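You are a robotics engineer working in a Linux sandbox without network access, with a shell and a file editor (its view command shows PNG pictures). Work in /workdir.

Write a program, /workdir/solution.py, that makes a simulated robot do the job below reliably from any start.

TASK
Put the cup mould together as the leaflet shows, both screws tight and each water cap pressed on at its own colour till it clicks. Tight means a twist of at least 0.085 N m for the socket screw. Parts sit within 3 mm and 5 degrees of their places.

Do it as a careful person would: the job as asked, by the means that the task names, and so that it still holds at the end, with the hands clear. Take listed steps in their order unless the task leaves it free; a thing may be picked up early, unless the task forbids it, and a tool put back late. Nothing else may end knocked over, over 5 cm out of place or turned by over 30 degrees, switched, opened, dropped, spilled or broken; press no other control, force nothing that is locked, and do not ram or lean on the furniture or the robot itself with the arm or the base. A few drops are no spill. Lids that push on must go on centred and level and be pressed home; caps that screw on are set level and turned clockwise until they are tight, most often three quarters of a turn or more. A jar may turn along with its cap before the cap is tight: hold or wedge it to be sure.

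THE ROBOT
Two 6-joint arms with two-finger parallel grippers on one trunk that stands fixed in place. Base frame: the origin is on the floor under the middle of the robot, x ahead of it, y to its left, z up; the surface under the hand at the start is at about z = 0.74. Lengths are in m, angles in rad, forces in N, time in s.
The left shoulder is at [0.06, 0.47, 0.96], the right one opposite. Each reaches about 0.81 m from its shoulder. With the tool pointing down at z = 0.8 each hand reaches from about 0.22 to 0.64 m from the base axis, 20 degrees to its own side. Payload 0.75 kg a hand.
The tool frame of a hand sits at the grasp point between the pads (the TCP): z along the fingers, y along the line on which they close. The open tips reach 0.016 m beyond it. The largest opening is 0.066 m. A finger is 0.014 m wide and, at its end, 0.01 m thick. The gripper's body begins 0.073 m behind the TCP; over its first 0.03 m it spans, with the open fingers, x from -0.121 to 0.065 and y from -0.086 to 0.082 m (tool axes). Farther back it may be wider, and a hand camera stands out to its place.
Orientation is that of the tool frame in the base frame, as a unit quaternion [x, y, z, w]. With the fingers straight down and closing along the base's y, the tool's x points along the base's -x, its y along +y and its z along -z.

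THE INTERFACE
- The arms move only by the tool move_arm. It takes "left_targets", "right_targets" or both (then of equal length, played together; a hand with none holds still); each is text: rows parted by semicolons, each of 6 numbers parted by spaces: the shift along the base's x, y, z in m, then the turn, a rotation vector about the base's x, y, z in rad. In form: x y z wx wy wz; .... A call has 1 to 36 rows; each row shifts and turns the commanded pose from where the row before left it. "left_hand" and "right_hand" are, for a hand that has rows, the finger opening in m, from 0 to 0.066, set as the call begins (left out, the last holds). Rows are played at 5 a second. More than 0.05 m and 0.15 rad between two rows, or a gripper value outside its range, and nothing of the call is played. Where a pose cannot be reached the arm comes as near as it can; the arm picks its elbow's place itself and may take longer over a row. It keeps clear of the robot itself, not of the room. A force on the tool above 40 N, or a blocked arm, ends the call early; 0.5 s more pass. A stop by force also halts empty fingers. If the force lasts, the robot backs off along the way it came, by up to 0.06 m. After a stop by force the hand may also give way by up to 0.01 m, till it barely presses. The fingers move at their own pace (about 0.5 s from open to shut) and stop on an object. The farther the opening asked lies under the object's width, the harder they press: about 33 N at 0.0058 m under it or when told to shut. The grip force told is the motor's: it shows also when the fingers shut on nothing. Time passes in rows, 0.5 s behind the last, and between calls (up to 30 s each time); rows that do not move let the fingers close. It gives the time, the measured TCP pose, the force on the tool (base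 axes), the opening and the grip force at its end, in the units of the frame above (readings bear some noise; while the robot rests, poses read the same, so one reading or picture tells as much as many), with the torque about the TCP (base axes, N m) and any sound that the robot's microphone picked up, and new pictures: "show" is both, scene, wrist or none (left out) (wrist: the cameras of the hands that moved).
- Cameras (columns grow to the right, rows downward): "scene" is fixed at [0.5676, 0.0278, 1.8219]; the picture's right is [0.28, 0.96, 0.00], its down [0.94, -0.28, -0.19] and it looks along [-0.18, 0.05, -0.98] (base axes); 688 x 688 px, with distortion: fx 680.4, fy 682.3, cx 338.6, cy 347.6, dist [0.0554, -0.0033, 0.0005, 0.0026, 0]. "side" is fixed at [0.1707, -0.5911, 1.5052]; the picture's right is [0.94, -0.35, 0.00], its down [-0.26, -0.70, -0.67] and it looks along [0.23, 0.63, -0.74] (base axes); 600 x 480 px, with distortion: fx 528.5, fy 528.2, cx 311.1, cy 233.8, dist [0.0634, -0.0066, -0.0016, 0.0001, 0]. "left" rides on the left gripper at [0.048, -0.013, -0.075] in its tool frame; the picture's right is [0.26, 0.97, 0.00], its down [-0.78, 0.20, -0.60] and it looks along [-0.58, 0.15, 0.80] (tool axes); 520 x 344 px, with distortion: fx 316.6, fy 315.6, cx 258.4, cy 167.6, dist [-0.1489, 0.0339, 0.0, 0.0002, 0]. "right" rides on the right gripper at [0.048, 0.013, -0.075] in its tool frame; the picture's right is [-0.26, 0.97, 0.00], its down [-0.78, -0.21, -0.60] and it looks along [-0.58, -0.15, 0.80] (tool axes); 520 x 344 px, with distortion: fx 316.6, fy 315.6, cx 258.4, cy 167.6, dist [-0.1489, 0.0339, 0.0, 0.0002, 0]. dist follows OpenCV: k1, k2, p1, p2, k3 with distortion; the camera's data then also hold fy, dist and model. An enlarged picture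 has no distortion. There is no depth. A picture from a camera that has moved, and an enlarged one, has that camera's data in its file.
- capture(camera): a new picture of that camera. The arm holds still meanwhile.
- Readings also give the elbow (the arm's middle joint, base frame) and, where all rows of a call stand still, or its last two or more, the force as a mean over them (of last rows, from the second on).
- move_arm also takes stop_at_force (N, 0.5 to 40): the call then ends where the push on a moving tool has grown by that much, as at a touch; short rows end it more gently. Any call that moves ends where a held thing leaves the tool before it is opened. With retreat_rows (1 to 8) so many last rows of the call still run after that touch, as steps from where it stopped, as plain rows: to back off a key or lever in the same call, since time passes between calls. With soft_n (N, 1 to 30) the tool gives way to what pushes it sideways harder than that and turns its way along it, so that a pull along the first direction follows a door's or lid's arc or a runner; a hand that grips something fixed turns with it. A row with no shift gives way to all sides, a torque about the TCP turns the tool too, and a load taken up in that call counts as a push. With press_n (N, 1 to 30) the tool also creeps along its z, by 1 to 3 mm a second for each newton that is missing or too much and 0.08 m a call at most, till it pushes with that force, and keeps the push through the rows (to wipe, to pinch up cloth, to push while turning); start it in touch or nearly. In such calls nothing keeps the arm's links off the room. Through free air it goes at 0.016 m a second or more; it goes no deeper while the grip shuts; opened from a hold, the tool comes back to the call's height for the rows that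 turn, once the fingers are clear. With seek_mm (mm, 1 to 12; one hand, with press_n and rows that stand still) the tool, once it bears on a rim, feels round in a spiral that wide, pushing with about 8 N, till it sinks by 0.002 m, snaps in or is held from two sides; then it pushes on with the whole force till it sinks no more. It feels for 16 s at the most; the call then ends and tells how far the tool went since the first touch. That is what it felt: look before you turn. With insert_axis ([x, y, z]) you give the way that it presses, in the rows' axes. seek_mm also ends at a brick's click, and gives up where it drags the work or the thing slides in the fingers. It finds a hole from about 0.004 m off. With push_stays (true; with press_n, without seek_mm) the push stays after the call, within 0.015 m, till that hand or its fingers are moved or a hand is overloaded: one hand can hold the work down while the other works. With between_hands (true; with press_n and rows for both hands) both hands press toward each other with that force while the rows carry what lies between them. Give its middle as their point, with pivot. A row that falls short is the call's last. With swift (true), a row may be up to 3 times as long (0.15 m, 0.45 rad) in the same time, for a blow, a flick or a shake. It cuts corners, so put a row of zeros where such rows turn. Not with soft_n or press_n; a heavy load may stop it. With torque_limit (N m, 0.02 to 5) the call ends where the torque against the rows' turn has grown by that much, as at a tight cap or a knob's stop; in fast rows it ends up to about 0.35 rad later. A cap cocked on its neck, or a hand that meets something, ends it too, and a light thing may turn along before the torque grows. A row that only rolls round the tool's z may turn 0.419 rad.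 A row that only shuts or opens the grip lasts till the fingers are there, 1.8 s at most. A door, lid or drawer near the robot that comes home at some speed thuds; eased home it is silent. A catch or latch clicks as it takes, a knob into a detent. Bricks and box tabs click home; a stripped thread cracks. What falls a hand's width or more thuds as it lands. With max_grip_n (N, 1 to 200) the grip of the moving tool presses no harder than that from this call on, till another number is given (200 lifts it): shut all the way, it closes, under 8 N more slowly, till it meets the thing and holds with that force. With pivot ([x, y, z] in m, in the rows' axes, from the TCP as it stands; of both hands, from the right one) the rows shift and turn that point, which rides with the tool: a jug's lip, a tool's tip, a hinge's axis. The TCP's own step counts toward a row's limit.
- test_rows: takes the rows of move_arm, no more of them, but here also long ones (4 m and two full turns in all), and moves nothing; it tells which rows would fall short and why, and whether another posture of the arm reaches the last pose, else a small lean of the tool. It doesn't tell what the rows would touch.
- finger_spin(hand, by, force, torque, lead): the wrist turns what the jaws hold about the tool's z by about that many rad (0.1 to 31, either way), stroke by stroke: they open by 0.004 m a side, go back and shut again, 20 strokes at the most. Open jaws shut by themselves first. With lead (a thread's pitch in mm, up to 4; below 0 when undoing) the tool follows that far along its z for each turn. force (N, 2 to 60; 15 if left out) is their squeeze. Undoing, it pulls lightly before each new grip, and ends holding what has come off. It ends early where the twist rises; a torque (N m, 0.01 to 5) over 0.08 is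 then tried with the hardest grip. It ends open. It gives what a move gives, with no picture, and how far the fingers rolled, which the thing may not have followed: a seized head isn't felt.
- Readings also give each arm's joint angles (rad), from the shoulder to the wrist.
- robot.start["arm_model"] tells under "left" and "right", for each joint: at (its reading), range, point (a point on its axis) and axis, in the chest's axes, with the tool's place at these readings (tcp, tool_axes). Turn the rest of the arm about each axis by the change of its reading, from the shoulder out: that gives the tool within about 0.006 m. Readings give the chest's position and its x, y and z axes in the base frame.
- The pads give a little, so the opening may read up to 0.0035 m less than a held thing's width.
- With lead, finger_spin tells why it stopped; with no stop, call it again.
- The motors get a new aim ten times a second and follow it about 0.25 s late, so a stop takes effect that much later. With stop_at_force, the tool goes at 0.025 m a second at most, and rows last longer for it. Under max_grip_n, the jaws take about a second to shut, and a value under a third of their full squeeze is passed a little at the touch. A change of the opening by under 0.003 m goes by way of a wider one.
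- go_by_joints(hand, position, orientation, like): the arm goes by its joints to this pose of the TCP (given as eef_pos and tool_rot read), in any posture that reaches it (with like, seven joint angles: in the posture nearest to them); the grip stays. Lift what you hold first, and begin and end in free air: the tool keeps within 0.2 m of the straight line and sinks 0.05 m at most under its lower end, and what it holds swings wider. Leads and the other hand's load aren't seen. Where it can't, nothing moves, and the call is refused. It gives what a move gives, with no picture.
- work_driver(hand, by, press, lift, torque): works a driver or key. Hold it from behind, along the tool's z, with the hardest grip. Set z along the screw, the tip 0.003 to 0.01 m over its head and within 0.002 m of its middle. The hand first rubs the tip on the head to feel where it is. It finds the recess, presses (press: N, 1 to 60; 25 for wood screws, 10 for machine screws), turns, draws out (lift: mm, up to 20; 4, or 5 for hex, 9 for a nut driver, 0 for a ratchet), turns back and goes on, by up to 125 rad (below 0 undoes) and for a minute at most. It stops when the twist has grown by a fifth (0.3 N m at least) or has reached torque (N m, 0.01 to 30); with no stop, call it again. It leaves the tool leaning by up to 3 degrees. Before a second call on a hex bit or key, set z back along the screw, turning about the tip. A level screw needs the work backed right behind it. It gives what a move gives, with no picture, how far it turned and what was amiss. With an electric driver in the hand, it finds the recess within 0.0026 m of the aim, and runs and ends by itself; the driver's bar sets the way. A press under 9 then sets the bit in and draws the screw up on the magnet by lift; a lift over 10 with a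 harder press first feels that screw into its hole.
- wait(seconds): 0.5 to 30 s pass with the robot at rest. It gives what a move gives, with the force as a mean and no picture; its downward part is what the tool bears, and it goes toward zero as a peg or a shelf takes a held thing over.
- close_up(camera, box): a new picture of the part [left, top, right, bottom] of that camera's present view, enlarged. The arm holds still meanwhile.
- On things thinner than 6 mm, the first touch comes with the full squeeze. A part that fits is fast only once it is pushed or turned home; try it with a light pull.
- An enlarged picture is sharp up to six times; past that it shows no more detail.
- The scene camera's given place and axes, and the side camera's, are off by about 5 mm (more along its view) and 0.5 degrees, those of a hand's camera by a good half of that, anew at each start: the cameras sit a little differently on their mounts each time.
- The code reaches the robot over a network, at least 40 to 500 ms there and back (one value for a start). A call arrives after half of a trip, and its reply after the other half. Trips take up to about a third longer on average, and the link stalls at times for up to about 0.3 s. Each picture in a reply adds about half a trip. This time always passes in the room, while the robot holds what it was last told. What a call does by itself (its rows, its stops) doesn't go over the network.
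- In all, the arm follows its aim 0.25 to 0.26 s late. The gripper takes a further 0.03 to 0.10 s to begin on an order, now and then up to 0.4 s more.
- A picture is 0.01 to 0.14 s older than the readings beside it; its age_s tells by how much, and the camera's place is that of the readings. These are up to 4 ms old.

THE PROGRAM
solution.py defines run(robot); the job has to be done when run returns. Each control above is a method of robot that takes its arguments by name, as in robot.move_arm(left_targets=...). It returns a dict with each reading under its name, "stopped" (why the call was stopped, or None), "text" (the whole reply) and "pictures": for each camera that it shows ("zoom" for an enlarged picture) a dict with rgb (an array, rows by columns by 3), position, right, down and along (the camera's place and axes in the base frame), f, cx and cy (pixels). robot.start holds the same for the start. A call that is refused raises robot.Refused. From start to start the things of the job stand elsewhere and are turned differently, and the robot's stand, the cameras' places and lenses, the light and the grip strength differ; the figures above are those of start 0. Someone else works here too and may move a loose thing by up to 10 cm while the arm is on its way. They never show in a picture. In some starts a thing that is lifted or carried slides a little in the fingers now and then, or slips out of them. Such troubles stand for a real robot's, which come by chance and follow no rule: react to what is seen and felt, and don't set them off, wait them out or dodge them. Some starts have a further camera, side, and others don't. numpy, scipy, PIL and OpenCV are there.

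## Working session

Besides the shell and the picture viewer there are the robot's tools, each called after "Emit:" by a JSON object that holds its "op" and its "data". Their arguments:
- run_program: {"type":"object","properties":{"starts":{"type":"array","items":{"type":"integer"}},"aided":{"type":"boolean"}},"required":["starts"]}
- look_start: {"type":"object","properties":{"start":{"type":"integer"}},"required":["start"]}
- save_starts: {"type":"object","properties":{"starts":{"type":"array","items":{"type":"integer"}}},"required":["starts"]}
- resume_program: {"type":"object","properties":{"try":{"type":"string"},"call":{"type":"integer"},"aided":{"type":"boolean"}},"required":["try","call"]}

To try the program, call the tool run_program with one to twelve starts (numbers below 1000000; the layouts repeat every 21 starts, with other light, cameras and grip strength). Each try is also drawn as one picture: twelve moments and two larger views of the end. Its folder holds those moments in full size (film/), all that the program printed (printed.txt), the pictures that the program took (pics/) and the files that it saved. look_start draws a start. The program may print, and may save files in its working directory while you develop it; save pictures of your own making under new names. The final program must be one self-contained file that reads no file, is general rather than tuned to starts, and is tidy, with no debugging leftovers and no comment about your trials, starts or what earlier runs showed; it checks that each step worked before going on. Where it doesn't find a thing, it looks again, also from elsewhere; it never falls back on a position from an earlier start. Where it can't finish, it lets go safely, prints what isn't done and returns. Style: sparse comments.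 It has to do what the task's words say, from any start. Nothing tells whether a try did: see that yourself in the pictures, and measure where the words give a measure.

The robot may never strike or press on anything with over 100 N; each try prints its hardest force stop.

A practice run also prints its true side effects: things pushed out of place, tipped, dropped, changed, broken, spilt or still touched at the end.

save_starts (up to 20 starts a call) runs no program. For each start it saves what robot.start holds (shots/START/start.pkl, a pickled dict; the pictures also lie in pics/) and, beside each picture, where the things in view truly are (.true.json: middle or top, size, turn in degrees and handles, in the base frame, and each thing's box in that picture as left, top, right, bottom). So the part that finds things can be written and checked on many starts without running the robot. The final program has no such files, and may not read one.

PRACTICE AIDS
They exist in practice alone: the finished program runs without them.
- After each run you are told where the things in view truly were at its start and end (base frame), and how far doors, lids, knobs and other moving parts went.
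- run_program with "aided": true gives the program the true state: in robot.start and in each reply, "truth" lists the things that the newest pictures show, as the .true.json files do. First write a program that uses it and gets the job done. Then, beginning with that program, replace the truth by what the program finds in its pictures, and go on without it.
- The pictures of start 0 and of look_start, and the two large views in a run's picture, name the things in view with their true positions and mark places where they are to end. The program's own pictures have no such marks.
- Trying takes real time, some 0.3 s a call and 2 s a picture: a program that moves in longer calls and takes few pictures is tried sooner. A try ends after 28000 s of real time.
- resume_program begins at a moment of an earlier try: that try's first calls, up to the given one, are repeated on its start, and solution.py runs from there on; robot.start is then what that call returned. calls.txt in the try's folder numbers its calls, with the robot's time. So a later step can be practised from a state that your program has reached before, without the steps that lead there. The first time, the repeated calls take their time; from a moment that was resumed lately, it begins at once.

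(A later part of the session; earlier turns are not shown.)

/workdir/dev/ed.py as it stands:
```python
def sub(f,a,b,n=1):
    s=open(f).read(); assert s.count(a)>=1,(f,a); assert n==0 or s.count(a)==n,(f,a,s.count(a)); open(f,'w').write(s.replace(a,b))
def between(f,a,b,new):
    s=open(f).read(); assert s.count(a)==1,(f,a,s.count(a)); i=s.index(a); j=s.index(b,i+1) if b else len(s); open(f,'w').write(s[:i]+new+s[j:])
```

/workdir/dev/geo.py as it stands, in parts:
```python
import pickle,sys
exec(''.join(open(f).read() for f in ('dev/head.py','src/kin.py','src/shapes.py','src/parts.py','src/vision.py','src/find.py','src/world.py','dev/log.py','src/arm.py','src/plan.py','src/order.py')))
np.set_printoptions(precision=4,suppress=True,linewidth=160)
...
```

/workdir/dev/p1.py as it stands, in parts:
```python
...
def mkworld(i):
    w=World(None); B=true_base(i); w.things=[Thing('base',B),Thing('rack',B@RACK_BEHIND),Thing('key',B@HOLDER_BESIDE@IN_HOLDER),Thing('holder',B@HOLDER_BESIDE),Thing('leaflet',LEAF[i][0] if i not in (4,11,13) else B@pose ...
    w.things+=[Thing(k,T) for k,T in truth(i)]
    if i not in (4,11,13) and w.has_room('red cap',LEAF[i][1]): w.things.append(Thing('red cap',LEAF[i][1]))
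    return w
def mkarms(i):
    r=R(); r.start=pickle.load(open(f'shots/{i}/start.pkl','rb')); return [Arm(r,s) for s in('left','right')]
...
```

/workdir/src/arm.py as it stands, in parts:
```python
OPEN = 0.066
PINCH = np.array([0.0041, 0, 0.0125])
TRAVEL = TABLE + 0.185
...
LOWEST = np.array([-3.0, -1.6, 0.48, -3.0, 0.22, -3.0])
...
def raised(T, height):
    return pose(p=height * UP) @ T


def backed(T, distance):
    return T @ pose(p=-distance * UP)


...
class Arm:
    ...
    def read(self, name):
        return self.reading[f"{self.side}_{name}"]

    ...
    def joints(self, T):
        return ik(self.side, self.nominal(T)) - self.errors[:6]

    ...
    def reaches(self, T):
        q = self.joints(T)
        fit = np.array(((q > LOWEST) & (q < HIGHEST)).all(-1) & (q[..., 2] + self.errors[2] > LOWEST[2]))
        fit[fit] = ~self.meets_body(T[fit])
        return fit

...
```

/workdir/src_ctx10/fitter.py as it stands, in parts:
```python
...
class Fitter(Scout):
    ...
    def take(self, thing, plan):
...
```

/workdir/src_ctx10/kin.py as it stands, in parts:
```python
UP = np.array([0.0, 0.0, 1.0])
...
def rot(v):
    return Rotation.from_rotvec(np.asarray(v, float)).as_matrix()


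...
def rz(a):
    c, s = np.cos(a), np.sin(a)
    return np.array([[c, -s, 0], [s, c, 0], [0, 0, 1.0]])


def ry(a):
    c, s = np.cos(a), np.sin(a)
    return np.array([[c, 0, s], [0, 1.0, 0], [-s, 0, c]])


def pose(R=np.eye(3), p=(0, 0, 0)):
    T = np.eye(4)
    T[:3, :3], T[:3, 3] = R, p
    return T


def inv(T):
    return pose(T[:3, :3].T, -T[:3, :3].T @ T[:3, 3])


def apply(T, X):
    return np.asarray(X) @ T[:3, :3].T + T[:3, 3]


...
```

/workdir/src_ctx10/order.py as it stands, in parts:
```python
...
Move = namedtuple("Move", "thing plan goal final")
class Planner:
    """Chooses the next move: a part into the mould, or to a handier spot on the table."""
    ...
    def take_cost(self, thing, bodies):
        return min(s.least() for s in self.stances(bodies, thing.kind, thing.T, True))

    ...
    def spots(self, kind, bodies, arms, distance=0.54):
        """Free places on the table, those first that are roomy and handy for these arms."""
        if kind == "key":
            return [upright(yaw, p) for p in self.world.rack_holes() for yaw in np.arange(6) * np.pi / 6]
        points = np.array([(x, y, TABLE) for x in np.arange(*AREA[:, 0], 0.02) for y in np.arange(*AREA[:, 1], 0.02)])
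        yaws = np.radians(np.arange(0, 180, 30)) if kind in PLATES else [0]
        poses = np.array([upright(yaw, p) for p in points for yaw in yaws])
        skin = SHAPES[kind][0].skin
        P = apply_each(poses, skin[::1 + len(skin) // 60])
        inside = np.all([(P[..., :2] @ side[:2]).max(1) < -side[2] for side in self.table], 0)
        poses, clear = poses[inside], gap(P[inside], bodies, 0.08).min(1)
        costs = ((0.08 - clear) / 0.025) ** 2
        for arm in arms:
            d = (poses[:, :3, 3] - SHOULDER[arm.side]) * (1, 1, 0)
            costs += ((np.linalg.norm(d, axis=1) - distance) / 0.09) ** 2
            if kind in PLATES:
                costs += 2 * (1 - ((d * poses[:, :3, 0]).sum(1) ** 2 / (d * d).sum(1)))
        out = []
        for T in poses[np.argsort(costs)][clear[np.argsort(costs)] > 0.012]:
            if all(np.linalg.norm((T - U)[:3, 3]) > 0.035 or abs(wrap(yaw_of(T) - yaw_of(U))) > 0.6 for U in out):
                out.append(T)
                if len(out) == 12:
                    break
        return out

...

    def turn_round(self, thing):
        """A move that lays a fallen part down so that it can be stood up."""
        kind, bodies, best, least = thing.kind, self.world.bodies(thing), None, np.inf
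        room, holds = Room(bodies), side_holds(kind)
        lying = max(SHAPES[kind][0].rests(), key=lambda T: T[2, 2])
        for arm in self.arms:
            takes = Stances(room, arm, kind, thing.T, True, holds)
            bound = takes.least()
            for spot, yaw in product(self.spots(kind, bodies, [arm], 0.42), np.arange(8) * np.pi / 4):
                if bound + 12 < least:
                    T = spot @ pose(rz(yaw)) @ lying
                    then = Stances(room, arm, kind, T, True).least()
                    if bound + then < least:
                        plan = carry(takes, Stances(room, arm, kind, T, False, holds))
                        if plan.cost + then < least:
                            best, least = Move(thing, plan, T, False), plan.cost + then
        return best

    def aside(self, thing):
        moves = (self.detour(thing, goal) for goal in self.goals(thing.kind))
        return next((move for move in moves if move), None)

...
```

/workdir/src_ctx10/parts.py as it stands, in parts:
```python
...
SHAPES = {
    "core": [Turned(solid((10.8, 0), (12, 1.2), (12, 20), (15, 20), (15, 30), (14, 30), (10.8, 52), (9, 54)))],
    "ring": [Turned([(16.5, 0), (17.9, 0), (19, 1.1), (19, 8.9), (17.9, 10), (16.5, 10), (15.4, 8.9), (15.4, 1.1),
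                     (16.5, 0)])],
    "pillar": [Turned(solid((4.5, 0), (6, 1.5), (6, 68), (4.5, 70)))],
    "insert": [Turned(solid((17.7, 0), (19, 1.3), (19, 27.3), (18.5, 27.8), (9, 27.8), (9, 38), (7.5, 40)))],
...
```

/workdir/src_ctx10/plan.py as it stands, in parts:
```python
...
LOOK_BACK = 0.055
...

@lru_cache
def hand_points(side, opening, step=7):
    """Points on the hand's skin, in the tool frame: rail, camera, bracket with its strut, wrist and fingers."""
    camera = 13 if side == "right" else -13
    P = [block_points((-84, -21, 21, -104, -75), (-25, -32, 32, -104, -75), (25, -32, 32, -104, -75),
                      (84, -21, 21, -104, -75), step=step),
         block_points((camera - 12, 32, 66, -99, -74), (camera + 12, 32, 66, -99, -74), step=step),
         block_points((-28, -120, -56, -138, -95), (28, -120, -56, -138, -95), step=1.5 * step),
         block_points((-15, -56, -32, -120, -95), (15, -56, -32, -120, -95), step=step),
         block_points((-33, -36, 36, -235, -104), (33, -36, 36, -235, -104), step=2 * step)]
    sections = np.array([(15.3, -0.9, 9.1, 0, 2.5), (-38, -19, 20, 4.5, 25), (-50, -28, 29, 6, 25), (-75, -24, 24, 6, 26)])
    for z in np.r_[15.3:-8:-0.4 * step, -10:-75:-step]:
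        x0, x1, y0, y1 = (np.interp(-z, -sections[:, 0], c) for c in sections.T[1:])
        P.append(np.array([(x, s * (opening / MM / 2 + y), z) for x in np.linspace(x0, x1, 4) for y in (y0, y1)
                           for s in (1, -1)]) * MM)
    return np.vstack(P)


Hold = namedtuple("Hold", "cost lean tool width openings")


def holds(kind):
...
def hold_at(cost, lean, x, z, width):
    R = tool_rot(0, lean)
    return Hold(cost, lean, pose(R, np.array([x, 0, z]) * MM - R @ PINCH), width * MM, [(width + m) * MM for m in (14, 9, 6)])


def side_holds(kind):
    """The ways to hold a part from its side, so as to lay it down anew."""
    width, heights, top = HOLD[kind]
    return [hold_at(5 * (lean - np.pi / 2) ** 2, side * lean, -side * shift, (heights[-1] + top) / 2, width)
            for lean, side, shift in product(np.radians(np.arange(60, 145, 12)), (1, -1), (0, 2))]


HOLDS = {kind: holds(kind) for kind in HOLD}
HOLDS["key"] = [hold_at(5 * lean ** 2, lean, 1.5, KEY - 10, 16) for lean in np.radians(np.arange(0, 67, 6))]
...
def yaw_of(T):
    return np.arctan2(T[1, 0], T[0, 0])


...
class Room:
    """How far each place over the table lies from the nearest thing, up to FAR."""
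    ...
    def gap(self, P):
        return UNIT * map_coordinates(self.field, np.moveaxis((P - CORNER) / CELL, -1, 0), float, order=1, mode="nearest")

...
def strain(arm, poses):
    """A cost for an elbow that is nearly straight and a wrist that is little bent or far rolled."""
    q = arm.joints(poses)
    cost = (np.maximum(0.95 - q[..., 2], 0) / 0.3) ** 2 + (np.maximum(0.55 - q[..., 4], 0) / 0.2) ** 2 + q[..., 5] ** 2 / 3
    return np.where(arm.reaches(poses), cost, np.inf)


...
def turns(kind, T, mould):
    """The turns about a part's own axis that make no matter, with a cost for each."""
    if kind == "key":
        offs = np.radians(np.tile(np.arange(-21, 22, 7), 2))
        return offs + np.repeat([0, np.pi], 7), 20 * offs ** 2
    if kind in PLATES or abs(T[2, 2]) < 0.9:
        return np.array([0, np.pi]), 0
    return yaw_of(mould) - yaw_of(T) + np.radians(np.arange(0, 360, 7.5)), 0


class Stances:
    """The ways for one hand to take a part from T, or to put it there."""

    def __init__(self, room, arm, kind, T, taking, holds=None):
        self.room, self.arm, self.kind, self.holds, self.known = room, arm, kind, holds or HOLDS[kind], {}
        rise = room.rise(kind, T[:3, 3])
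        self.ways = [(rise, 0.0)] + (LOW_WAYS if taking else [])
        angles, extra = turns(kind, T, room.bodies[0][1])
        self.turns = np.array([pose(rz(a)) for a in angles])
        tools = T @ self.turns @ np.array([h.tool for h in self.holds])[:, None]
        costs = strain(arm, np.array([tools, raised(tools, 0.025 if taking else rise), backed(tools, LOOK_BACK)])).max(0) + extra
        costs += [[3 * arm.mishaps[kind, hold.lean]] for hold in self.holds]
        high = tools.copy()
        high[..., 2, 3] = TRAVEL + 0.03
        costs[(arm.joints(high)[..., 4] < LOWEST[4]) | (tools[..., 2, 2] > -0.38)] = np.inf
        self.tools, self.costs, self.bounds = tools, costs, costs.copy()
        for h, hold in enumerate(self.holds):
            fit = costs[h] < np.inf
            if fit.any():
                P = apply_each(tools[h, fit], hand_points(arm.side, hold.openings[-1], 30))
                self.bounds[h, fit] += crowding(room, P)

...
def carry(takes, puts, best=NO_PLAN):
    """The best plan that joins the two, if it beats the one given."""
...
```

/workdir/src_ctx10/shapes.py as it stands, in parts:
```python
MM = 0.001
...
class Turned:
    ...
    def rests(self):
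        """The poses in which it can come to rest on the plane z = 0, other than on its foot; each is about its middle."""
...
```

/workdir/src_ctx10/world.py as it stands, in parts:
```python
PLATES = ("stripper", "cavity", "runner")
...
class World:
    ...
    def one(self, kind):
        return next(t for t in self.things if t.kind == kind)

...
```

```bash
cd /workdir; export OMP_NUM_THREADS=1 OPENBLAS_NUM_THREADS=1; cat dev/p1.py dev/build.py dev/ed.py dev/sn.py dev/dl.py; python3 dev/build.py; cp -r src src_ctx11a; ls shots | head -50 | tr '\n' ' '
```

```text
exec(open('dev/geo.py').read())
import time
class R: pass
LEAF=pickle.load(open('my/leaf.pkl','rb'))
def mkworld(i):
    w=World(None); B=true_base(i); w.things=[Thing('base',B),Thing('rack',B@RACK_BEHIND),Thing('key',B@HOLDER_BESIDE@IN_HOLDER),Thing('holder',B@HOLDER_BESIDE),Thing('leaflet',LEAF[i][0] if i not in (4,11,13) else B@pose(p=(0,.27,0)))]
    w.things+=[Thing(k,T) for k,T in truth(i)]
    if i not in (4,11,13) and w.has_room('red cap',LEAF[i][1]): w.things.append(Thing('red cap',LEAF[i][1]))
    return w
def mkarms(i):
    r=R(); r.start=pickle.load(open(f'shots/{i}/start.pkl','rb')); return [Arm(r,s) for s in('left','right')]
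if __name__=='__main__' and sys.argv[0].endswith('p1.py'):
  for i in map(int,sys.argv[1:]):
    arms=mkarms(i); w=mkworld(i); w.red_side=1; B=w.one('base').T; t0=time.time(); out=[]; P=Planner(w,arms)
    for stage,step in enumerate(STEPS):
        n=0
        while P.goals(step.kind) and P.waiting(step.kind) and n<6:
            n+=1
            try: m=P.next_move(stage)
            except Trouble as e:
                t=P.waiting(step.kind)[0]; out.append(f'FAIL {e} {(inv(B)@t.T)[:2,3]*1e3}'); t.T=P.goals(step.kind)[0]; t.placed=True; continue
            p=m.plan
            if p.cost>14 or not m.final: out.append(f'{m.thing.kind}:{p.arm.side[0]}{np.degrees(p.hold.lean):.0f}/{p.take.cost:.0f}/{p.put.cost:.0f}'+(f'{p.take.way}' if p.take.way[1] else '')+(f'b{p.take.back}' if p.take.back>.06 else '')+('' if m.final else f'@{stage}{((inv(B)@m.thing.T)[:2,3]*1e3).round()}->{((inv(B)@m.goal)[:2,3]*1e3).round()}')+('WEB' if p.hold.cost>29 else ''))
            m.thing.T=m.goal; m.thing.placed=m.final
    print(i,B[:2,3].round(2),' '.join(out),round(time.time()-t0),flush=True)
import sys
main=sys.argv[1] if len(sys.argv)>1 else 'dev/main.py'
files=['dev/head.py']+[f'src/{n}.py' for n in('kin','shapes','parts','vision','find','world')]+['dev/log.py']+[f'src/{n}.py' for n in('arm','plan','order','scout','fitter','job')]+[main]
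s=''.join(open(f).read() for f in files)
open('solution.py','w').write(s); compile(s,'solution.py','exec')
def sub(f,a,b,n=1):
    s=open(f).read(); assert s.count(a)>=1,(f,a); assert n==0 or s.count(a)==n,(f,a,s.count(a)); open(f,'w').write(s.replace(a,b))
def between(f,a,b,new):
    s=open(f).read(); assert s.count(a)==1,(f,a,s.count(a)); i=s.index(a); j=s.index(b,i+1) if b else len(s); open(f,'w').write(s[:i]+new+s[j:])
exec(open('dev/dl.py').read())
def picfiles(run): return sorted((f for f in glob.glob(f'runs/{run}/pics/*.png') if '/000_' not in f),key=lambda f:int(f.split('/')[-1].split('_')[0]))
def pic(run,p):
    f=picfiles(run)[p-1]; j=json.load(open(f[:-3]+'json')) if os.path.exists(f[:-3]+'json') else None
    return cv2.imread(f)[...,::-1].copy(),j
import os
def snaps(run): return {s['p']:s for s in pickle.load(open(f'runs/{run}/log.pkl','rb'))[1]}
def snapview(run,p,S=None):
    s=(S or snaps(run))[p]; rgb,j=pic(run,p)
    v=View(dict(j,rgb=rgb)); v.T=s['tool']@s['mount']; v.q=s['q']; return v,s
def snapworld(s):
    w=World(None); w.things=[]
    for k,T,pl in s['things']:
        t=Thing(k,T.copy()); t.placed=pl; w.things.append(t)
    w.corrections=s['corrections']; return w
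def sceneview(run,p,corr,white=None):
    rgb,j=pic(run,p); v=View(dict(j,rgb=rgb)); v.T=corr@v.T; v.white=table_colour(v) if white is None else white; return v
def snaparm(s):
    a=Arm.__new__(Arm); a.side=s['side']; a.errors=s['errors'].copy(); a.cov=s['cov'].copy(); a.mount=s['mount']; a.load=None
    a.reading={a.side+'_joint angles':np.insert(s['q']*JOINT_SIGN[a.side],2,0),a.side+'_gripper_width':s['width']}; return a
def handview(run,p,S,w):
    v,s=snapview(run,p,S); a=snaparm(s); a.locate(v,w.bodies(w.one('leaflet')),doubt=0.001); v.white=table_colour(v,[a.own_fingers(),*w.bodies()]); return v,a
exec(open('dev/geo.py').read())
def unflat(x):
    if isinstance(x,dict) and 'jpg' in x: x=dict(x,rgb=cv2.imdecode(x['jpg'],1))
    if isinstance(x,dict) and 'rgb' in x:
        T=x['T']; v=View(dict(rgb=x['rgb'],f=x['f'][0],fy=x['f'][1],cx=x['c'][0],cy=x['c'][1],dist=x['dist'],right=T[:3,0],down=T[:3,1],along=T[:3,2],position=T[:3,3])); return v
    return x
def data(run): return [[unflat(x) for x in d] for d in pickle.load(open(f'runs/{run}/data.pkl','rb'))]
def show(ims,cols,path='my/z.png'):
    H,W=max(i.shape[0] for i in ims),max(i.shape[1] for i in ims)
    ims=[np.pad(i,((0,H-i.shape[0]),(0,W-i.shape[1]),(0,0))) for i in ims]
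    while len(ims)%cols: ims.append(ims[0]*0)
    cv2.imwrite(path,np.vstack([np.hstack(ims[i:i+cols]) for i in range(0,len(ims),cols)])[...,::-1])
0 1 10 11 12 13 14 15 16 17 18 19 2 3 4 5 6 7 8 9 
```

```bash
cd /workdir; cat dev/mock.py; cat dev/x_drop.py
```

```text
# dry run of the job's logic: ideal arms, no real vision
import sys
exec(open('dev/p1.py').read().split("if __name__")[0]); exec(''.join(open(f'src/{n}.py').read() for n in('scout','fitter','job')))
GIVE=GIVE*0; BAND=BAND*1e-3
def align(view,bodies,fixed,pivot,spread,*a,**k): return np.eye(4),0.9,np.eye(6)*1e-8
def match(*a): return 0.8,1.0,(0,0)
def pinpoint(view,bodies,others,pivot,doubt): return np.eye(4),0.9,doubt
HEAD=[0.3]
def socket_heading(*a):
    if 'read_socket' in [f.name for f in traceback.extract_stack()]: HEAD[0]-=0.3
    return HEAD[0]%(np.pi/3),0.5
def slide(view,solids,T,*a): return T
def track(looks,solids,T): return T,0.6
def table_colour(*a): return np.ones(3)
World.best_posture=lambda s,t,looks:(0.6,t.T)
World.picture=lambda *a,**k:None
World.tiles=lambda *a:None
World.find_key=lambda *a:None
World.look_again=lambda s,*a:s.find_parts()
World.look_with_hand=lambda s,*a:s.missing() and s.find_parts()
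Arm.locate=lambda *a,**k:0.9
Arm.calibrate_mount=lambda *a:None
Arm.learn_friction=lambda *a:None
orub=Arm.rub
def rub(s,point,push,radius,shift=np.zeros(3)):
    orub(s,point,push,radius,shift)
    if s.load and radius>=0.001 and push<9: s.line(raised(s.tool(),-0.006))
Arm.rub=rub
otake=Job.take
def take(s,thing,plan): s.robot.robot.w=plan.hold.width; otake(s,thing,plan)
Job.take=take
class Ears(Arm):
    pass
orub2=Arm.rub
def rub2(s,point,push,*a):
    orub2(s,point,push,*a); s.clicks+=push==10
Arm.rub=rub2
def dump(): pass
class Mock:
    Refused=RuntimeError
    def __init__(s,i,fails=()):
        s.start=pickle.load(open(f'shots/{i}/start.pkl','rb')); s.r=dict(s.start); s.r['text']=''; s.n=0; s.fails=fails; s.w=0.01
        s.aim={a:fk(a,np.delete(s.r[a+'_joint angles'],2)*JOINT_SIGN[a]) for a in('left','right')}
    def move_arm(s,**k):
        s.r=dict(s.r); s.n+=1; s.r['stopped']=None; s.r['pictures']={}
        for a in s.aim:
            if a+'_targets' in k:
                rows=k[a+'_targets'].split(';'); assert len(rows)<=36
                for row in rows:
                    x=np.array(row.split(),float); assert np.linalg.norm(x[:3])<=.05 and np.linalg.norm(x[3:])<=.15
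                    s.aim[a]=motion(x,s.aim[a][:3,3])@s.aim[a]
                s.r['t']+=len(rows)*.2+.5
                s.r[a+'_joint angles']=np.insert(ik(a,s.aim[a])*JOINT_SIGN[a],2,0)
                if a+'_hand' in k:
                    o=k[a+'_hand']; s.r[a+'_gripper_width']=o if o else (0.009 if 'run_in' in [f.name for f in traceback.extract_stack()] else s.w-.001)
                st=[f.name for f in traceback.extract_stack()]; s.tq=getattr(s,'tq',0)+0.03 if 'tighten' in st and not {'peck','travel','take'}&set(st) else 0; s.r[a+'_wrist_torque']=[0,0,s.tq]
                if s.n in s.fails: s.r['stopped']='mock'; s.r[a+'_gripper_width']=0 if s.n%2 else s.r[a+'_gripper_width']
        return s.r
    def capture(s,camera): return {'pictures':{camera:s.start['pictures'][camera]}}
    def close_up(s,camera,box): return {'pictures':{'zoom':s.start['pictures'][camera]}}
i=int(sys.argv[1]); LOGFILE.append(open('my/mock.txt','w'))
robot=Counted(Mock(i,[int(a) for a in sys.argv[2:]])); job=Job(robot); WORLD.append(job.world); W0=mkworld(i)
def ff(s,camera): s.things=[Thing(t.kind,t.T) for t in W0.things]; s.red_side=1; return None,None
World.find_fixtures=ff
count=[0]
def fp(s,*a,**k):
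    count[0]+=1
    if count[0]%6==0:
        for kind in s.missing():
            s.things.append(Thing(kind,next(t.T for t in W0.things if t.kind==kind and all(np.abs(u.T-t.T).max()>1e-3 for u in s.things if u.kind==kind))))
World.find_parts=fp
job.work(); print('\n'.join(NOTES)); print(CALLS)


IDS = {0: [np.float64(0.5676), np.float64(0.0278), np.float64(1.8219)], 1: [np.float64(0.5506), np.float64(0.1097), np.float64(1.7809)], 2: [np.float64(0.0373), np.float64(-0.1479), np.float64(1.7948)], 3: [np.float64(0.7737), np.float64(-0.4568), np.float64(1.6075)], 4: [np.float64(0.0651), np.float64(-0.0329), np.float64(2.1362)], 5: [np.float64(0.0011), np.float64(0.0978), np.float64(2.1664)], 6: [np.float64(0.7487), np.float64(-0.0826), np.float64(1.7522)], 7: [np.float64(-0.205), np.float64(0.1316), np.float64(2.1255)], 8: [np.float64(0.3426), np.float64(0.0292), np.float64(1.791)], 9: [np.float64(0.7017), np.float64(0.0123), np.float64(2.1526)], 10: [np.float64(0.2757), np.float64(0.124), np.float64(1.7927)], 11: [np.float64(0.4645), np.float64(0.2686), np.float64(1.8202)], 12: [np.float64(0.0921), np.float64(-0.7109), np.float64(1.4083)], 13: [np.float64(0.3222), np.float64(0.2844), np.float64(1.8522)], 14: [np.float64(0.0939), np.float64(0.0793), np.float64(1.7722)], 15: [np.float64(0.0293), np.float64(0.0844), np.float64(1.7797)], 16: [np.float64(0.1698), np.float64(0.1697), np.float64(1.8335)], 17: [np.float64(0.0727), np.float64(-0.0189), np.float64(1.7979)], 18: [np.float64(0.3312), np.float64(-0.1533), np.float64(1.7292)], 19: [np.float64(0.6035), np.float64(-0.1176), np.float64(1.8496)]}
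EXPERIMENTS = {0: ["screw", "core", "insert", "bush", "pillar", "blue cap", "screw"], 2: ["insert", "screw", "pillar", "blue cap", "core", "bush"],
               3: ["core", "pillar", "bush", "screw", "insert", "red cap"], 10: ["pillar", "bush", "screw", "core", "red cap", "insert"],
               14: ["bush", "blue cap", "insert", "screw", "pillar", "core"]}


def drop(job, kind):
    planner, world = job.planner, job.world
    thing = min((t for t in planner.waiting(kind) if not t.fallen), key=lambda t: planner.take_cost(t, world.bodies(t)))
    plan = planner.direct(thing, planner.goals(kind)[0], world.bodies(thing))[0]
    if plan.cost > 40:
        plan = planner.aside(thing).plan
    arm, was = plan.arm, Thing(kind, thing.T)
    job.wanted, job.was = thing, was
    job.take(thing, plan)
    tool = raised(was.T, 0.045 if kind == "pillar" else 0.035) @ inv(arm.grip)
    sign = 1 if np.random.default_rng(CALLS[0]).random() < 0.5 else -1
    tilted = [motion(np.r_[0, 0, 0, s * 0.4 * tool[:3, 0]], apply(tool, PINCH)) @ tool for s in (sign, -sign)]
    tool = next((T for T in tilted if arm.reaches(T) and job.clearance(arm, [T]) > 0.004), tool)
    arm.line(tool, 0.015)
    thing.T, arm.load = arm.held(), None
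    arm.set_fingers(0.066)
    arm.retreat = (0.02, 0)
    log("NOTE dropped", kind, was.T[:3, 3])


def stand_up(job, kind):
    planner, world = job.planner, job.world
    for attempt in range(4):
        try:
            job.recover()
            if kind in world.missing():
                raise Trouble("not found")
            while fallen := [t for t in planner.waiting(kind) if t.fallen]:
                thing, goal = fallen[0], planner.goals(kind)[0]
                plan, cost = planner.direct(thing, goal, world.bodies(thing))
                log("direct", round(plan.cost, 1), round(cost, 1))
                move = None
                if cost > 2 * DETOUR and thing not in planner.laid:
                    planner.laid.append(thing)
                    move = planner.turn_round(thing)
                    log("turn round", move and round(move.plan.cost, 1))
                move = move or planner.detour(thing, goal)
                if not move:
                    log("NOTE no way", kind)
                    return
                job.carry_out(move)
                tell_truth(kind)
            log("NOTE stands", kind, attempt)
            return
        except Trouble as trouble:
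            log("TROUBLE", trouble)
            tell_truth(kind)
            if str(trouble) == "not found":
                break
    job.free_hands()
    job.wanted = None
    COUNT[kind] = sum(t.kind == kind for t in world.things)


def run(robot):
    LOGFILE.append(open("log.txt", "w"))
    robot = Counted(robot)
    start = min(IDS, key=lambda i: np.linalg.norm(np.subtract(IDS[i], robot.start["pictures"]["scene"]["position"])))
    try:
        job = Job(robot)
        WORLD.append(job.world)
        if start in EXPERIMENTS:
            job.prepare()
            for kind in EXPERIMENTS[start]:
                if time.time() - CALLS[2] < 3300:
                    try:
                        drop(job, kind)
                    except (Trouble, ValueError, AttributeError) as trouble:
                        log("TROUBLE", trouble)
                    stand_up(job, kind)
                    dump()
        else:
            job.work()
    except Exception:
        traceback.print_exc(file=LOGFILE[0])
        NOTES.append(traceback.format_exc()[-300:])
    import resource; log("NOTE end", resource.getrusage(resource.RUSAGE_SELF).ru_maxrss // 1024)
    dump()
    LOGFILE[0].close()
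    print("\n".join(NOTES[-10:]))
```

```bash
cd /workdir; export OMP_NUM_THREADS=1 OPENBLAS_NUM_THREADS=1; cat > /tmp/e1.py <<'EOF'
exec(open('dev/ed.py').read())
f='src/plan.py'
between(f,'def side_holds(kind):','HOLDS = {kind','''@lru_cache
def loose_holds(kind):
    """All manner of ways to hold a round part, across it or from end to end, so as to lay it down anew."""
    profile, out = SHAPES[kind][0].profile / MM, []
    radii, heights = profile[:profile[:, 1].argmax() + 1].T
    for r, low, high in [(r, low, high) for (r, low), (r1, high) in zip(profile, profile[1:]) if r == r1 and high - low > 5]:
        stations = np.linspace(low + 2.5, high - 2.5, 1 + min(int((high - low) / 8), 3)) if high - low > 8 else [(low + high) / 2]
        for z, lean, depth in product(stations, np.radians(np.arange(-180, 180, 15)), (-1, 1.5)):
            hold = hold_at(0.3 * (1.5 - depth) + 8 / r, lean, depth * np.sin(lean), z, 2 * r)
            x, y, z = apply(hold.tool, hand_points("left", hold.width + 0.001, 3)).T / MM
            if (np.hypot(x, y) > np.interp(z, heights + 1e-6 * np.arange(len(heights)), radii, 0, 0)).all():
                out.append(hold)
    if radii[0] == 0 and heights[-1] < 56:
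        for side, depth in product((1, -1), (-1, 1.5)):
            hold = hold_at(6, 0, 0, -depth, heights[-1])
            out.append(hold._replace(tool=pose(rot((side * np.pi / 2, 0, 0)), heights[-1] / 2 * MM * UP) @ hold.tool,
                                     openings=[min(opening, OPEN) for opening in hold.openings]))
    return out


''')
between(f,'    if kind in PLATES or abs(T[2, 2]) < 0.9:','class Stances','''    if kind in PLATES:
        return np.array([0, np.pi]), 0
    return (yaw_of(mould) - yaw_of(T)) * (abs(T[2, 2]) > 0.99) + np.radians(np.arange(0, 360, 7.5)), 0


''')
sub(f,'''        costs = strain(arm, np.array([tools, raised(tools, 0.025 if taking else rise), backed(tools, LOOK_BACK)])).max(0) + extra
        costs += [[3 * arm.mishaps[kind, hold.lean]] for hold in self.holds]
        high = tools.copy()
        high[..., 2, 3] = TRAVEL + 0.03
        costs[(arm.joints(high)[..., 4] < LOWEST[4]) | (tools[..., 2, 2] > -0.38)] = np.inf
''','''        costs = extra + 40 * tools[..., 2, 1] ** 2 + [[3 * arm.mishaps[kind, hold.lean]] for hold in self.holds]
        high = tools.copy()
        high[..., 2, 3] = TRAVEL + 0.03
        fit = (tools[..., 2, 2] < -0.38) & (np.abs(tools[..., 2, 1]) < 0.55) & (arm.joints(high)[..., 4] > LOWEST[4])
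        costs[~fit], T = np.inf, tools[fit]
        costs[fit] += strain(arm, np.array([T, raised(T, 0.025 if taking else rise), backed(T, LOOK_BACK)])).max(0)
''')
f='src/order.py'
between(f,'    def turn_round(self, thing):','    def aside','''    def lay_anew(self, thing):
        """A move that sets a round part down, by any hold that will do, where the usual holds can take it."""
        kind, bodies, best, least = thing.kind, self.world.bodies(thing), None, np.inf
        room, holds = Room(bodies), loose_holds(kind)
        lying = [pose(rz(yaw)) @ T for T in SHAPES[kind][0].rests() if -0.3 < T[2, 2] for yaw in np.arange(6) * np.pi / 3]
        for arm in self.arms:
            takes = Stances(room, arm, kind, thing.T, True, holds)
            bound = takes.least()
            for posture, spot in product([np.eye(4), *lying], self.spots(kind, bodies, [arm], 0.44)[:8]):
                T, extra = spot @ posture, 20 * (posture[2, 2] < 0.9)
                if bound + extra + 10 < least:
                    then = extra + Stances(room, arm, kind, T, True).least()
                    if bound + then < least:
                        plan = carry(takes, Stances(room, arm, kind, T, False, holds))
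                        if plan.cost + then < least:
                            best, least = Move(thing, plan, T, False), plan.cost + then
        return best

''')
EOF
python3 /tmp/e1.py; head -30 dev/geo.py; cat > dev/p5.py <<'EOF'
exec(open('dev/p1.py').read().split("if __name__")[0])
for k in ('core','insert','screw','bush','pillar','red cap','ring','collar'):
    t0=time.time(); H=loose_holds(k); print(k,len(H),sorted({round(h.width*1e3) for h in H}),[np.round(T[2,2],2) for T in SHAPES[k][0].rests()],round(time.time()-t0,1))
i=16; arms=mkarms(i); w=mkworld(i); w.red_side=1; P=Planner(w,arms); B=w.one('base').T
print(B[:3,3],np.degrees(yaw_of(B)))
for t in w.things:
    if t.kind=='screw':
        print(t.T[:3,3],(inv(B)@t.T)[:3,3],P.take_cost(t,w.bodies(t)))
        t0=time.time(); m=P.lay_anew(t); print(m and (m.plan.cost,m.plan.arm.side,np.degrees(m.plan.hold.lean),m.plan.hold.width,m.plan.take.cost,m.goal[:3,2:]),time.time()-t0)
EOF
timeout 500 python3 dev/p5.py
```

```text
import pickle,sys
exec(''.join(open(f).read() for f in ('dev/head.py','src/kin.py','src/shapes.py','src/parts.py','src/vision.py','src/find.py','src/world.py','dev/log.py','src/arm.py','src/plan.py','src/order.py')))
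np.set_printoptions(precision=4,suppress=True,linewidth=160)
def fitgen(view,solids,T,basis,others=(),reaches=(12,8,5,3,2,2,2)):
    for reach in reaches:
        E=outline(view,solids,T,others,3); uv,n=pixels_and_normals(view,E,T); d,w=nearest_edges(view,uv,n,reach)
        def mv(x): return pose(rot(x[3:])@T[:3,:3],T[:3,3]+x[:3])
        J=np.stack([((pixels_and_normals(view,E,mv(np.eye(6)[b]*1e-5))[0]-uv)*n).sum(1)/1e-5 for b in basis],1)
        x=np.zeros(len(basis))
        for it in range(5):
            ww=w/(1+((d-J@x)/(reach/4))**2); x=np.linalg.lstsq(J*np.sqrt(ww)[:,None],d*np.sqrt(ww),rcond=None)[0]
        X=np.zeros(6); X[list(basis)]=x; T=mv(X)
    return T
def coarse(view,solids,T,R=60,others=()):
    E=outline(view,solids,T,others,4); uv,n=pixels_and_normals(view,E,T)
    gx=cv2.Sobel(view.img,-1,1,0)/8; gy=cv2.Sobel(view.img,-1,0,1)/8
    S=np.zeros((2*R+1,2*R+1)); maps={}
    for (u,v),m in zip(uv.round().astype(int),n):
        b=int(round(np.arctan2(m[1],m[0])/np.pi*8))%8
        if b not in maps:
            c,s=np.cos(b*np.pi/8),np.sin(b*np.pi/8); r=np.maximum(np.linalg.norm(gx*c+gy*s,axis=2)-np.linalg.norm(gx*s-gy*c,axis=2),0)
            maps[b]=np.pad(cv2.GaussianBlur(r/(r+6),(0,0),1.5),R)
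        S+=maps[b][v:v+2*R+1,u:u+2*R+1]
    j,i=np.unravel_index(S.argmax(),S.shape)
    return np.array([i-R,j-R])
def shift_plane(view,T,duv):
    p=T[:3,3]; J=np.stack([(view.project(p+e*1e-4)-view.project(p))/1e-4 for e in np.eye(3)[:2]],1)
    return pose(T[:3,:3],p+np.r_[np.linalg.solve(J,duv),0])
def draw(view,items,scale=1,crop=None,others=()):
    im=cv2.resize(view.rgb,None,fx=scale,fy=scale,interpolation=cv2.INTER_CUBIC)
core 161 [24, 30, 54] [np.float64(0.0), np.float64(-1.0)] 0.4
insert 218 [18, 38, 40] [np.float64(0.0), np.float64(-0.67), np.float64(-1.0)] 0.5
screw 129 [6, 10, 24] [np.float64(0.11), np.float64(-1.0)] 0.4
bush 126 [12, 24, 26] [np.float64(0.44), np.float64(-1.0), np.float64(0.0)] 0.3
pillar 192 [12] [np.float64(0.0), np.float64(-1.0)] 0.1
red cap 150 [19, 22, 27] [np.float64(0.0), np.float64(-1.0)] 0.4
ring 48 [38] [np.float64(-1.0), np.float64(0.0)] 0.0
collar 96 [48] [np.float64(-1.0), np.float64(0.0)] 0.2
[0.46 0.03 0.74] -90.0
[0.618 0.022 0.74 ] [0.008 0.158 0.   ] inf
None 0.30606698989868164
[0.553 0.037 0.74 ] [-0.007  0.093  0.   ] 1.5654156297260378
(np.float64(3.087635225696122), 'left', np.float64(29.999999999999996), np.float64(0.01), np.float64(0.01832847538142236), array([[0.  , 0.52],
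       [0.  , 0.38],
       [1.  , 0.74]])) 0.7205691337585449
```

```bash
cd /workdir; export OMP_NUM_THREADS=1 OPENBLAS_NUM_THREADS=1; cat > dev/p6.py <<'EOF'
exec(open('dev/p1.py').read().split("if __name__")[0])
i=16; arms=mkarms(i); w=mkworld(i); w.red_side=1
t=[t for t in w.things if t.kind=='screw'][0]; B=[w.one('rack').body]
print([(u.kind,u.T[:2,3]) for u in w.things if np.linalg.norm(u.T[:3,3]-t.T[:3,3])<0.15])
head=apply(t.T,0.0208*UP); out=[]
for arm in arms:
  for hd,lean,tilt in product(np.radians(np.arange(-90,91,7.5)),np.radians(np.arange(10,64,4)),np.radians(np.arange(-40,41,10))):
    R=rz(hd)@rot((tilt,0,0))@ry(np.pi-lean); T=pose(R,head-R@PINCH)
    if not arm.reaches(np.array([T,raised(T,0.012)])).all(): continue
    width=10*np.cos(tilt)+5.5*abs(np.sin(tilt))
    P=hand_points(arm.side,(width+5)*MM,3); P=P[P[:,2]>-0.03]
    for dx,dz in product((-3,-1.5,0,1.5,3),(-1.5,0)):
        U=T@pose(p=(dx*MM,0,dz*MM)); out.append((round(gap(apply(U,P),B).min()*1e3,1),arm.side,*np.degrees([hd,lean,tilt]).round().tolist(),dx,dz,round(float(strain(arm,U)),1)))
out.sort(reverse=True)
for tl in (0,10,20,30,40): print([o for o in out if abs(o[4])==tl][:4])
EOF
timeout 500 python3 dev/p6.py
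```

```text
[('rack', array([0.597, 0.03 ])), ('leaflet', array([0.694, 0.05 ])), ('pillar', array([0.597, 0.13 ])), ('pillar', array([0.597, 0.085])), ('screw', array([0.618, 0.022])), ('screw', array([0.553, 0.037]))]
[(np.float64(-2.9), 'left', -15.0, 46.0, 0.0, -3, -1.5, 0.8), (np.float64(-3.1), 'left', -22.0, 42.0, 0.0, -3, -1.5, 0.8), (np.float64(-3.3), 'left', -15.0, 46.0, 0.0, -3, 0, 0.9), (np.float64(-3.5), 'left', -15.0, 50.0, 0.0, -3, -1.5, 0.6)]
[(np.float64(-1.3), 'left', -15.0, 38.0, -10.0, -3, -1.5, 1.1), (np.float64(-1.6), 'left', -15.0, 42.0, -10.0, -3, -1.5, 0.6), (np.float64(-1.6), 'left', -15.0, 38.0, -10.0, -3, 0, 1.2), (np.float64(-1.7), 'left', -15.0, 42.0, -10.0, -3, 0, 0.6)]
[(np.float64(-0.6), 'left', -22.0, 34.0, -20.0, -3, -1.5, 1.0), (np.float64(-0.7), 'left', -22.0, 38.0, -20.0, -3, -1.5, 0.4), (np.float64(-0.9), 'left', -22.0, 34.0, -20.0, -3, 0, 1.1), (np.float64(-0.9), 'left', -30.0, 38.0, -20.0, -3, -1.5, 0.6)]
[(np.float64(-0.3), 'left', -30.0, 38.0, -30.0, -3, -1.5, 0.5), (np.float64(-0.4), 'left', -30.0, 38.0, -30.0, -3, 0, 0.6), (np.float64(-0.7), 'left', -38.0, 42.0, -30.0, -3, -1.5, 0.6), (np.float64(-0.9), 'left', -22.0, 34.0, -30.0, -3, -1.5, 0.6)]
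[(np.float64(-3.3), 'left', -38.0, 50.0, -40.0, -3, -1.5, 0.3), (np.float64(-3.5), 'left', -38.0, 50.0, -40.0, -3, 0, 0.3), (np.float64(-4.1), 'left', -22.0, 34.0, -40.0, -3, -1.5, 0.5), (np.float64(-4.3), 'left', -22.0, 34.0, -40.0, -3, 0, inf)]
```

```bash
cd /workdir; grep -h "at grasp" runs/02[0-2]*/log.txt | awk '{print $8}' | sort -n | uniq -c; grep -A1 "at grasp 10" runs/02[0-2]*/log.txt | cut -c1-170
```

```text
     67 [
      4 [-0.
      4 [-0.1
     11 [-0.2
     10 [-0.3
      6 [-0.4
      4 [-0.5
      3 [-0.6
      4 [-0.7
      8 [-0.8
      3 [-0.9
      3 [-1.
      2 [-1.1
      1 [-1.3
      1 [0.2
     36 1
     22 2
     11 3
      6 4
      6 5
      4 6
      2 7
      3 8
      4 9
     11 10
runs/020_start0/log.txt:[301 p81 674s 528r]    at grasp 10 [ -1.2  -1.3   0.2  -5.4   5.5 -12.1]
runs/020_start0/log.txt-[302 p81 675s 529r]    gripped 0.0087 33.5 [ -1.    0.9  -0.7   1.3   8.7 -11.2]
--
runs/020_start10/log.txt:[212 p65 460s 396r]    at grasp 10 [-0.8 -0.4  0.7  4.5 -5.4  4.4]
runs/020_start10/log.txt-[213 p65 461s 397r]    gripped 0.011 33.3 [-0.8 -0.4  0.7  4.5 -5.4  4.4]
--
runs/020_start2/log.txt:[213 p60 477s 393r]    at grasp 10 [ 0.7 -0.5 -0.3 -2.6 -3.2  5.8]
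runs/020_start2/log.txt-[214 p60 478s 394r]    gripped 0.011 24.9 [ 0.9 -1.1  1.2 -3.2 -4.2  0.6]
--
runs/020_start2/log.txt:[647 p165 1317s 1007r]    at grasp 10 [  0.8   1.2   0.1  -4.7 -10.3  -0.6]
runs/020_start2/log.txt-[648 p165 1318s 1008r]    gripped 0.0087 24.9 [-0.2  1.3  0.2 -2.9 -5.1 -3. ]
--
runs/020_start5/log.txt:[221 p64 524s 425r]    at grasp 10 [ 1.5 -1.6  3.5 -5.2 -6.3  1.2]
runs/020_start5/log.txt-[222 p64 526s 426r]    gripped 0.0107 33.2 [ 1.8 -1.   3.8 -4.8 -6.5  0.3]
--
runs/020_start5/log.txt:[384 p110 1027s 876r]    at grasp 10 [ 0.1  0.1 -4.  -1.1 -1.5 -2.3]
runs/020_start5/log.txt-[385 p110 1028s 876r]    gripped 0.0173 32.7 [-0.8  1.3 -3.6  5.3  3.3 -2.3]
--
runs/020_start6/log.txt:[247 p69 556s 452r]    at grasp 10 [-0.6 -0.  -1.3 -0.7  7.4 -0.3]
runs/020_start6/log.txt-[248 p69 557s 452r]    gripped 0.0109 21.2 [-0.1  0.1 -1.2 -0.6  4.9  1.1]
--
runs/020_start6/log.txt:[536 p140 1131s 883r]    at grasp 10 [-0.2  0.9  0.4 13.6  2.2  0.6]
runs/020_start6/log.txt-[537 p140 1132s 884r]       TRUTH [0.441, 0.139, 0.823] [0.811, 0.835] 45.0
--
runs/020_start6/log.txt:[588 p153 1250s 992r]    at grasp 10 [ 0.   0.6  1.8 -0.1 -4.2 -1. ]
runs/020_start6/log.txt-[589 p153 1251s 993r]    gripped 0.0074 21.5 [ 0.8 -0.1  2.5 -3.8 -8.9 -1.6]
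--
runs/021_start10/log.txt:[52 p23 175s 797r]    at grasp 10 [ 0.4 -0.   1.4  4.  -5.2  0.6]
runs/021_start10/log.txt-[53 p23 176s 799r]    gripped 0.0107 33.1 [ 0.4 -0.   1.4  4.  -5.2  0.6]
--
runs/021_start4/log.txt:[82 p28 273s 890r]    at grasp 10 [-0.8  0.5  0.4 -6.4 -3.9  1.9]
runs/021_start4/log.txt-[83 p28 274s 891r]    gripped 0.0295 21.1 [-1.3 -0.2  0.3 -5.7 -4.1  2.6]
--
runs/021_start4/log.txt:[454 p116 1127s 1738r]    at grasp 10 [-1.  -0.1 -3.   4.7  5.1  9.9]
runs/021_start4/log.txt-[455 p116 1129s 1739r]    gripped 0.009 21.2 [-0.3  0.6 -3.   8.   0.1 12.2]
--
runs/021_start5/log.txt:[213 p63 558s 1173r]    at grasp 10 [-0.4 -0.5 -1.3 -4.   2.5  1.1]
runs/021_start5/log.txt-[214 p63 559s 1174r]    gripped 0.0105 33.1 [ 0.6 -0.3 -0.2 -2.4 -1.4  0.3]
--
runs/021_start5/log.txt:[559 p149 1397s 2008r]    at grasp 10 [-0.7  0.6 -3.   0.2 -3.8 -0.2]
runs/021_start5/log.txt-[560 p149 1398s 2009r]    gripped 0.0086 33.0 [ 0.2 -0.3 -2.3 -4.8 -8.7 -0.3]
--
runs/022_start0/log.txt:[289 p101 737s 590r 131c]    at grasp 10 [  0.5   0.8  -1.5  -2.7  16.  -16.8]
runs/022_start0/log.txt-[290 p101 738s 591r 131c]    gripped 0.0086 33.3 [  0.8   1.   -1.3  -3.1  14.7 -15. ]
--
runs/022_start10/log.txt:[52 p23 134s 168r 35c]    at grasp 10 [ 0.5  0.8 -0.1  3.2 -6.8 -0.3]
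runs/022_start10/log.txt-[53 p23 135s 168r 35c]    gripped 0.0106 33.1 [ 0.2  1.2 -0.1  4.3 -6.   1.4]
--
runs/022_start10/log.txt:[385 p163 1026s 832r 202c]    at grasp 10 [ 0.2  5.6  5.6 11.5 -7.4  6.9]
runs/022_start10/log.txt-[386 p163 1027s 832r 202c]       TEXT stopped in row 2 (right hand): the force on the tool passed its limit at 40 N (the readings are from after 
--
runs/022_start11/log.txt:[254 p72 566s 466r 67c]    at grasp 10 [ 0.8 -0.1  1.  -0.7 -5.9 -2.7]
runs/022_start11/log.txt-[255 p72 567s 467r 67c]    gripped 0.0107 27.7 [ 0.7 -0.3  1.  -2.  -5.2 -0.6]
--
runs/022_start15/log.txt:[381 p100 871s 638r 75c]    at grasp 10 [  1.8   0.3   3.   -6.8 -13.2  -0.8]
runs/022_start15/log.txt-[382 p100 872s 639r 75c]    gripped 0.04 33.0 [  1.2  -1.4   2.5  -8.3 -13.   -6.6]
--
runs/022_start15/log.txt:[556 p143 1261s 1018r 98c]    at grasp 10 [ -0.7   1.1   3.3  14.7 -24.4   8.6]
runs/022_start15/log.txt-[557 p143 1263s 1018r 98c]    gripped 0.0 25.3 [  1.3  -5.2   3.9  18.  -18.4  -0.9]
--
runs/022_start3/log.txt:[264 p125 762s 681r 181c]    at grasp 10 [ 1.8 -0.4  2.9 -1.7 -2.  -5.4]
runs/022_start3/log.txt-[265 p125 763s 682r 181c]    gripped 0.0002 26.3 [ 2.4  2.   7.5  3.3 -5.8  0.2]
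--
runs/022_start7/log.txt:[245 p68 493s 425r 62c]    at grasp 10 [ 0.9 -1.2  3.3 -3.6 -8.4  1.7]
runs/022_start7/log.txt-[246 p68 494s 426r 62c]    gripped 0.0107 23.5 [ 0.9 -1.6  4.1 -3.6 -7.1  0.7]
--
runs/022_start7/log.txt:[592 p148 1169s 936r 102c]    at grasp 10 [-1.  -2.  -3.1 -5.6  3.7 -1.9]
runs/022_start7/log.txt-[593 p148 1170s 936r 102c]    gripped 0.0085 24.3 [-1.5 -1.4 -3.2 -2.1  6.1 -4.8]
--
runs/022_start7/log.txt:[1107 p256 2334s 2016r 191c]    at grasp 10 [ -1.3  -2.4   2.7 -11.1   2.7   0.8]
runs/022_start7/log.txt-[1108 p256 2336s 2016r 191c]    gripped 0.0455 24.1 [ -0.6  -2.6   3.9 -12.8   1.6  -1.2]
--
runs/022_start8/log.txt:[314 p93 644s 540r 88c]    at grasp 10 [-1.3  1.   0.4  5.6 -3.7 15.1]
runs/022_start8/log.txt-[315 p93 645s 541r 88c]    gripped 0.0108 33.6 [-1.5  0.7  0.5  7.  -4.7 14.8]
```

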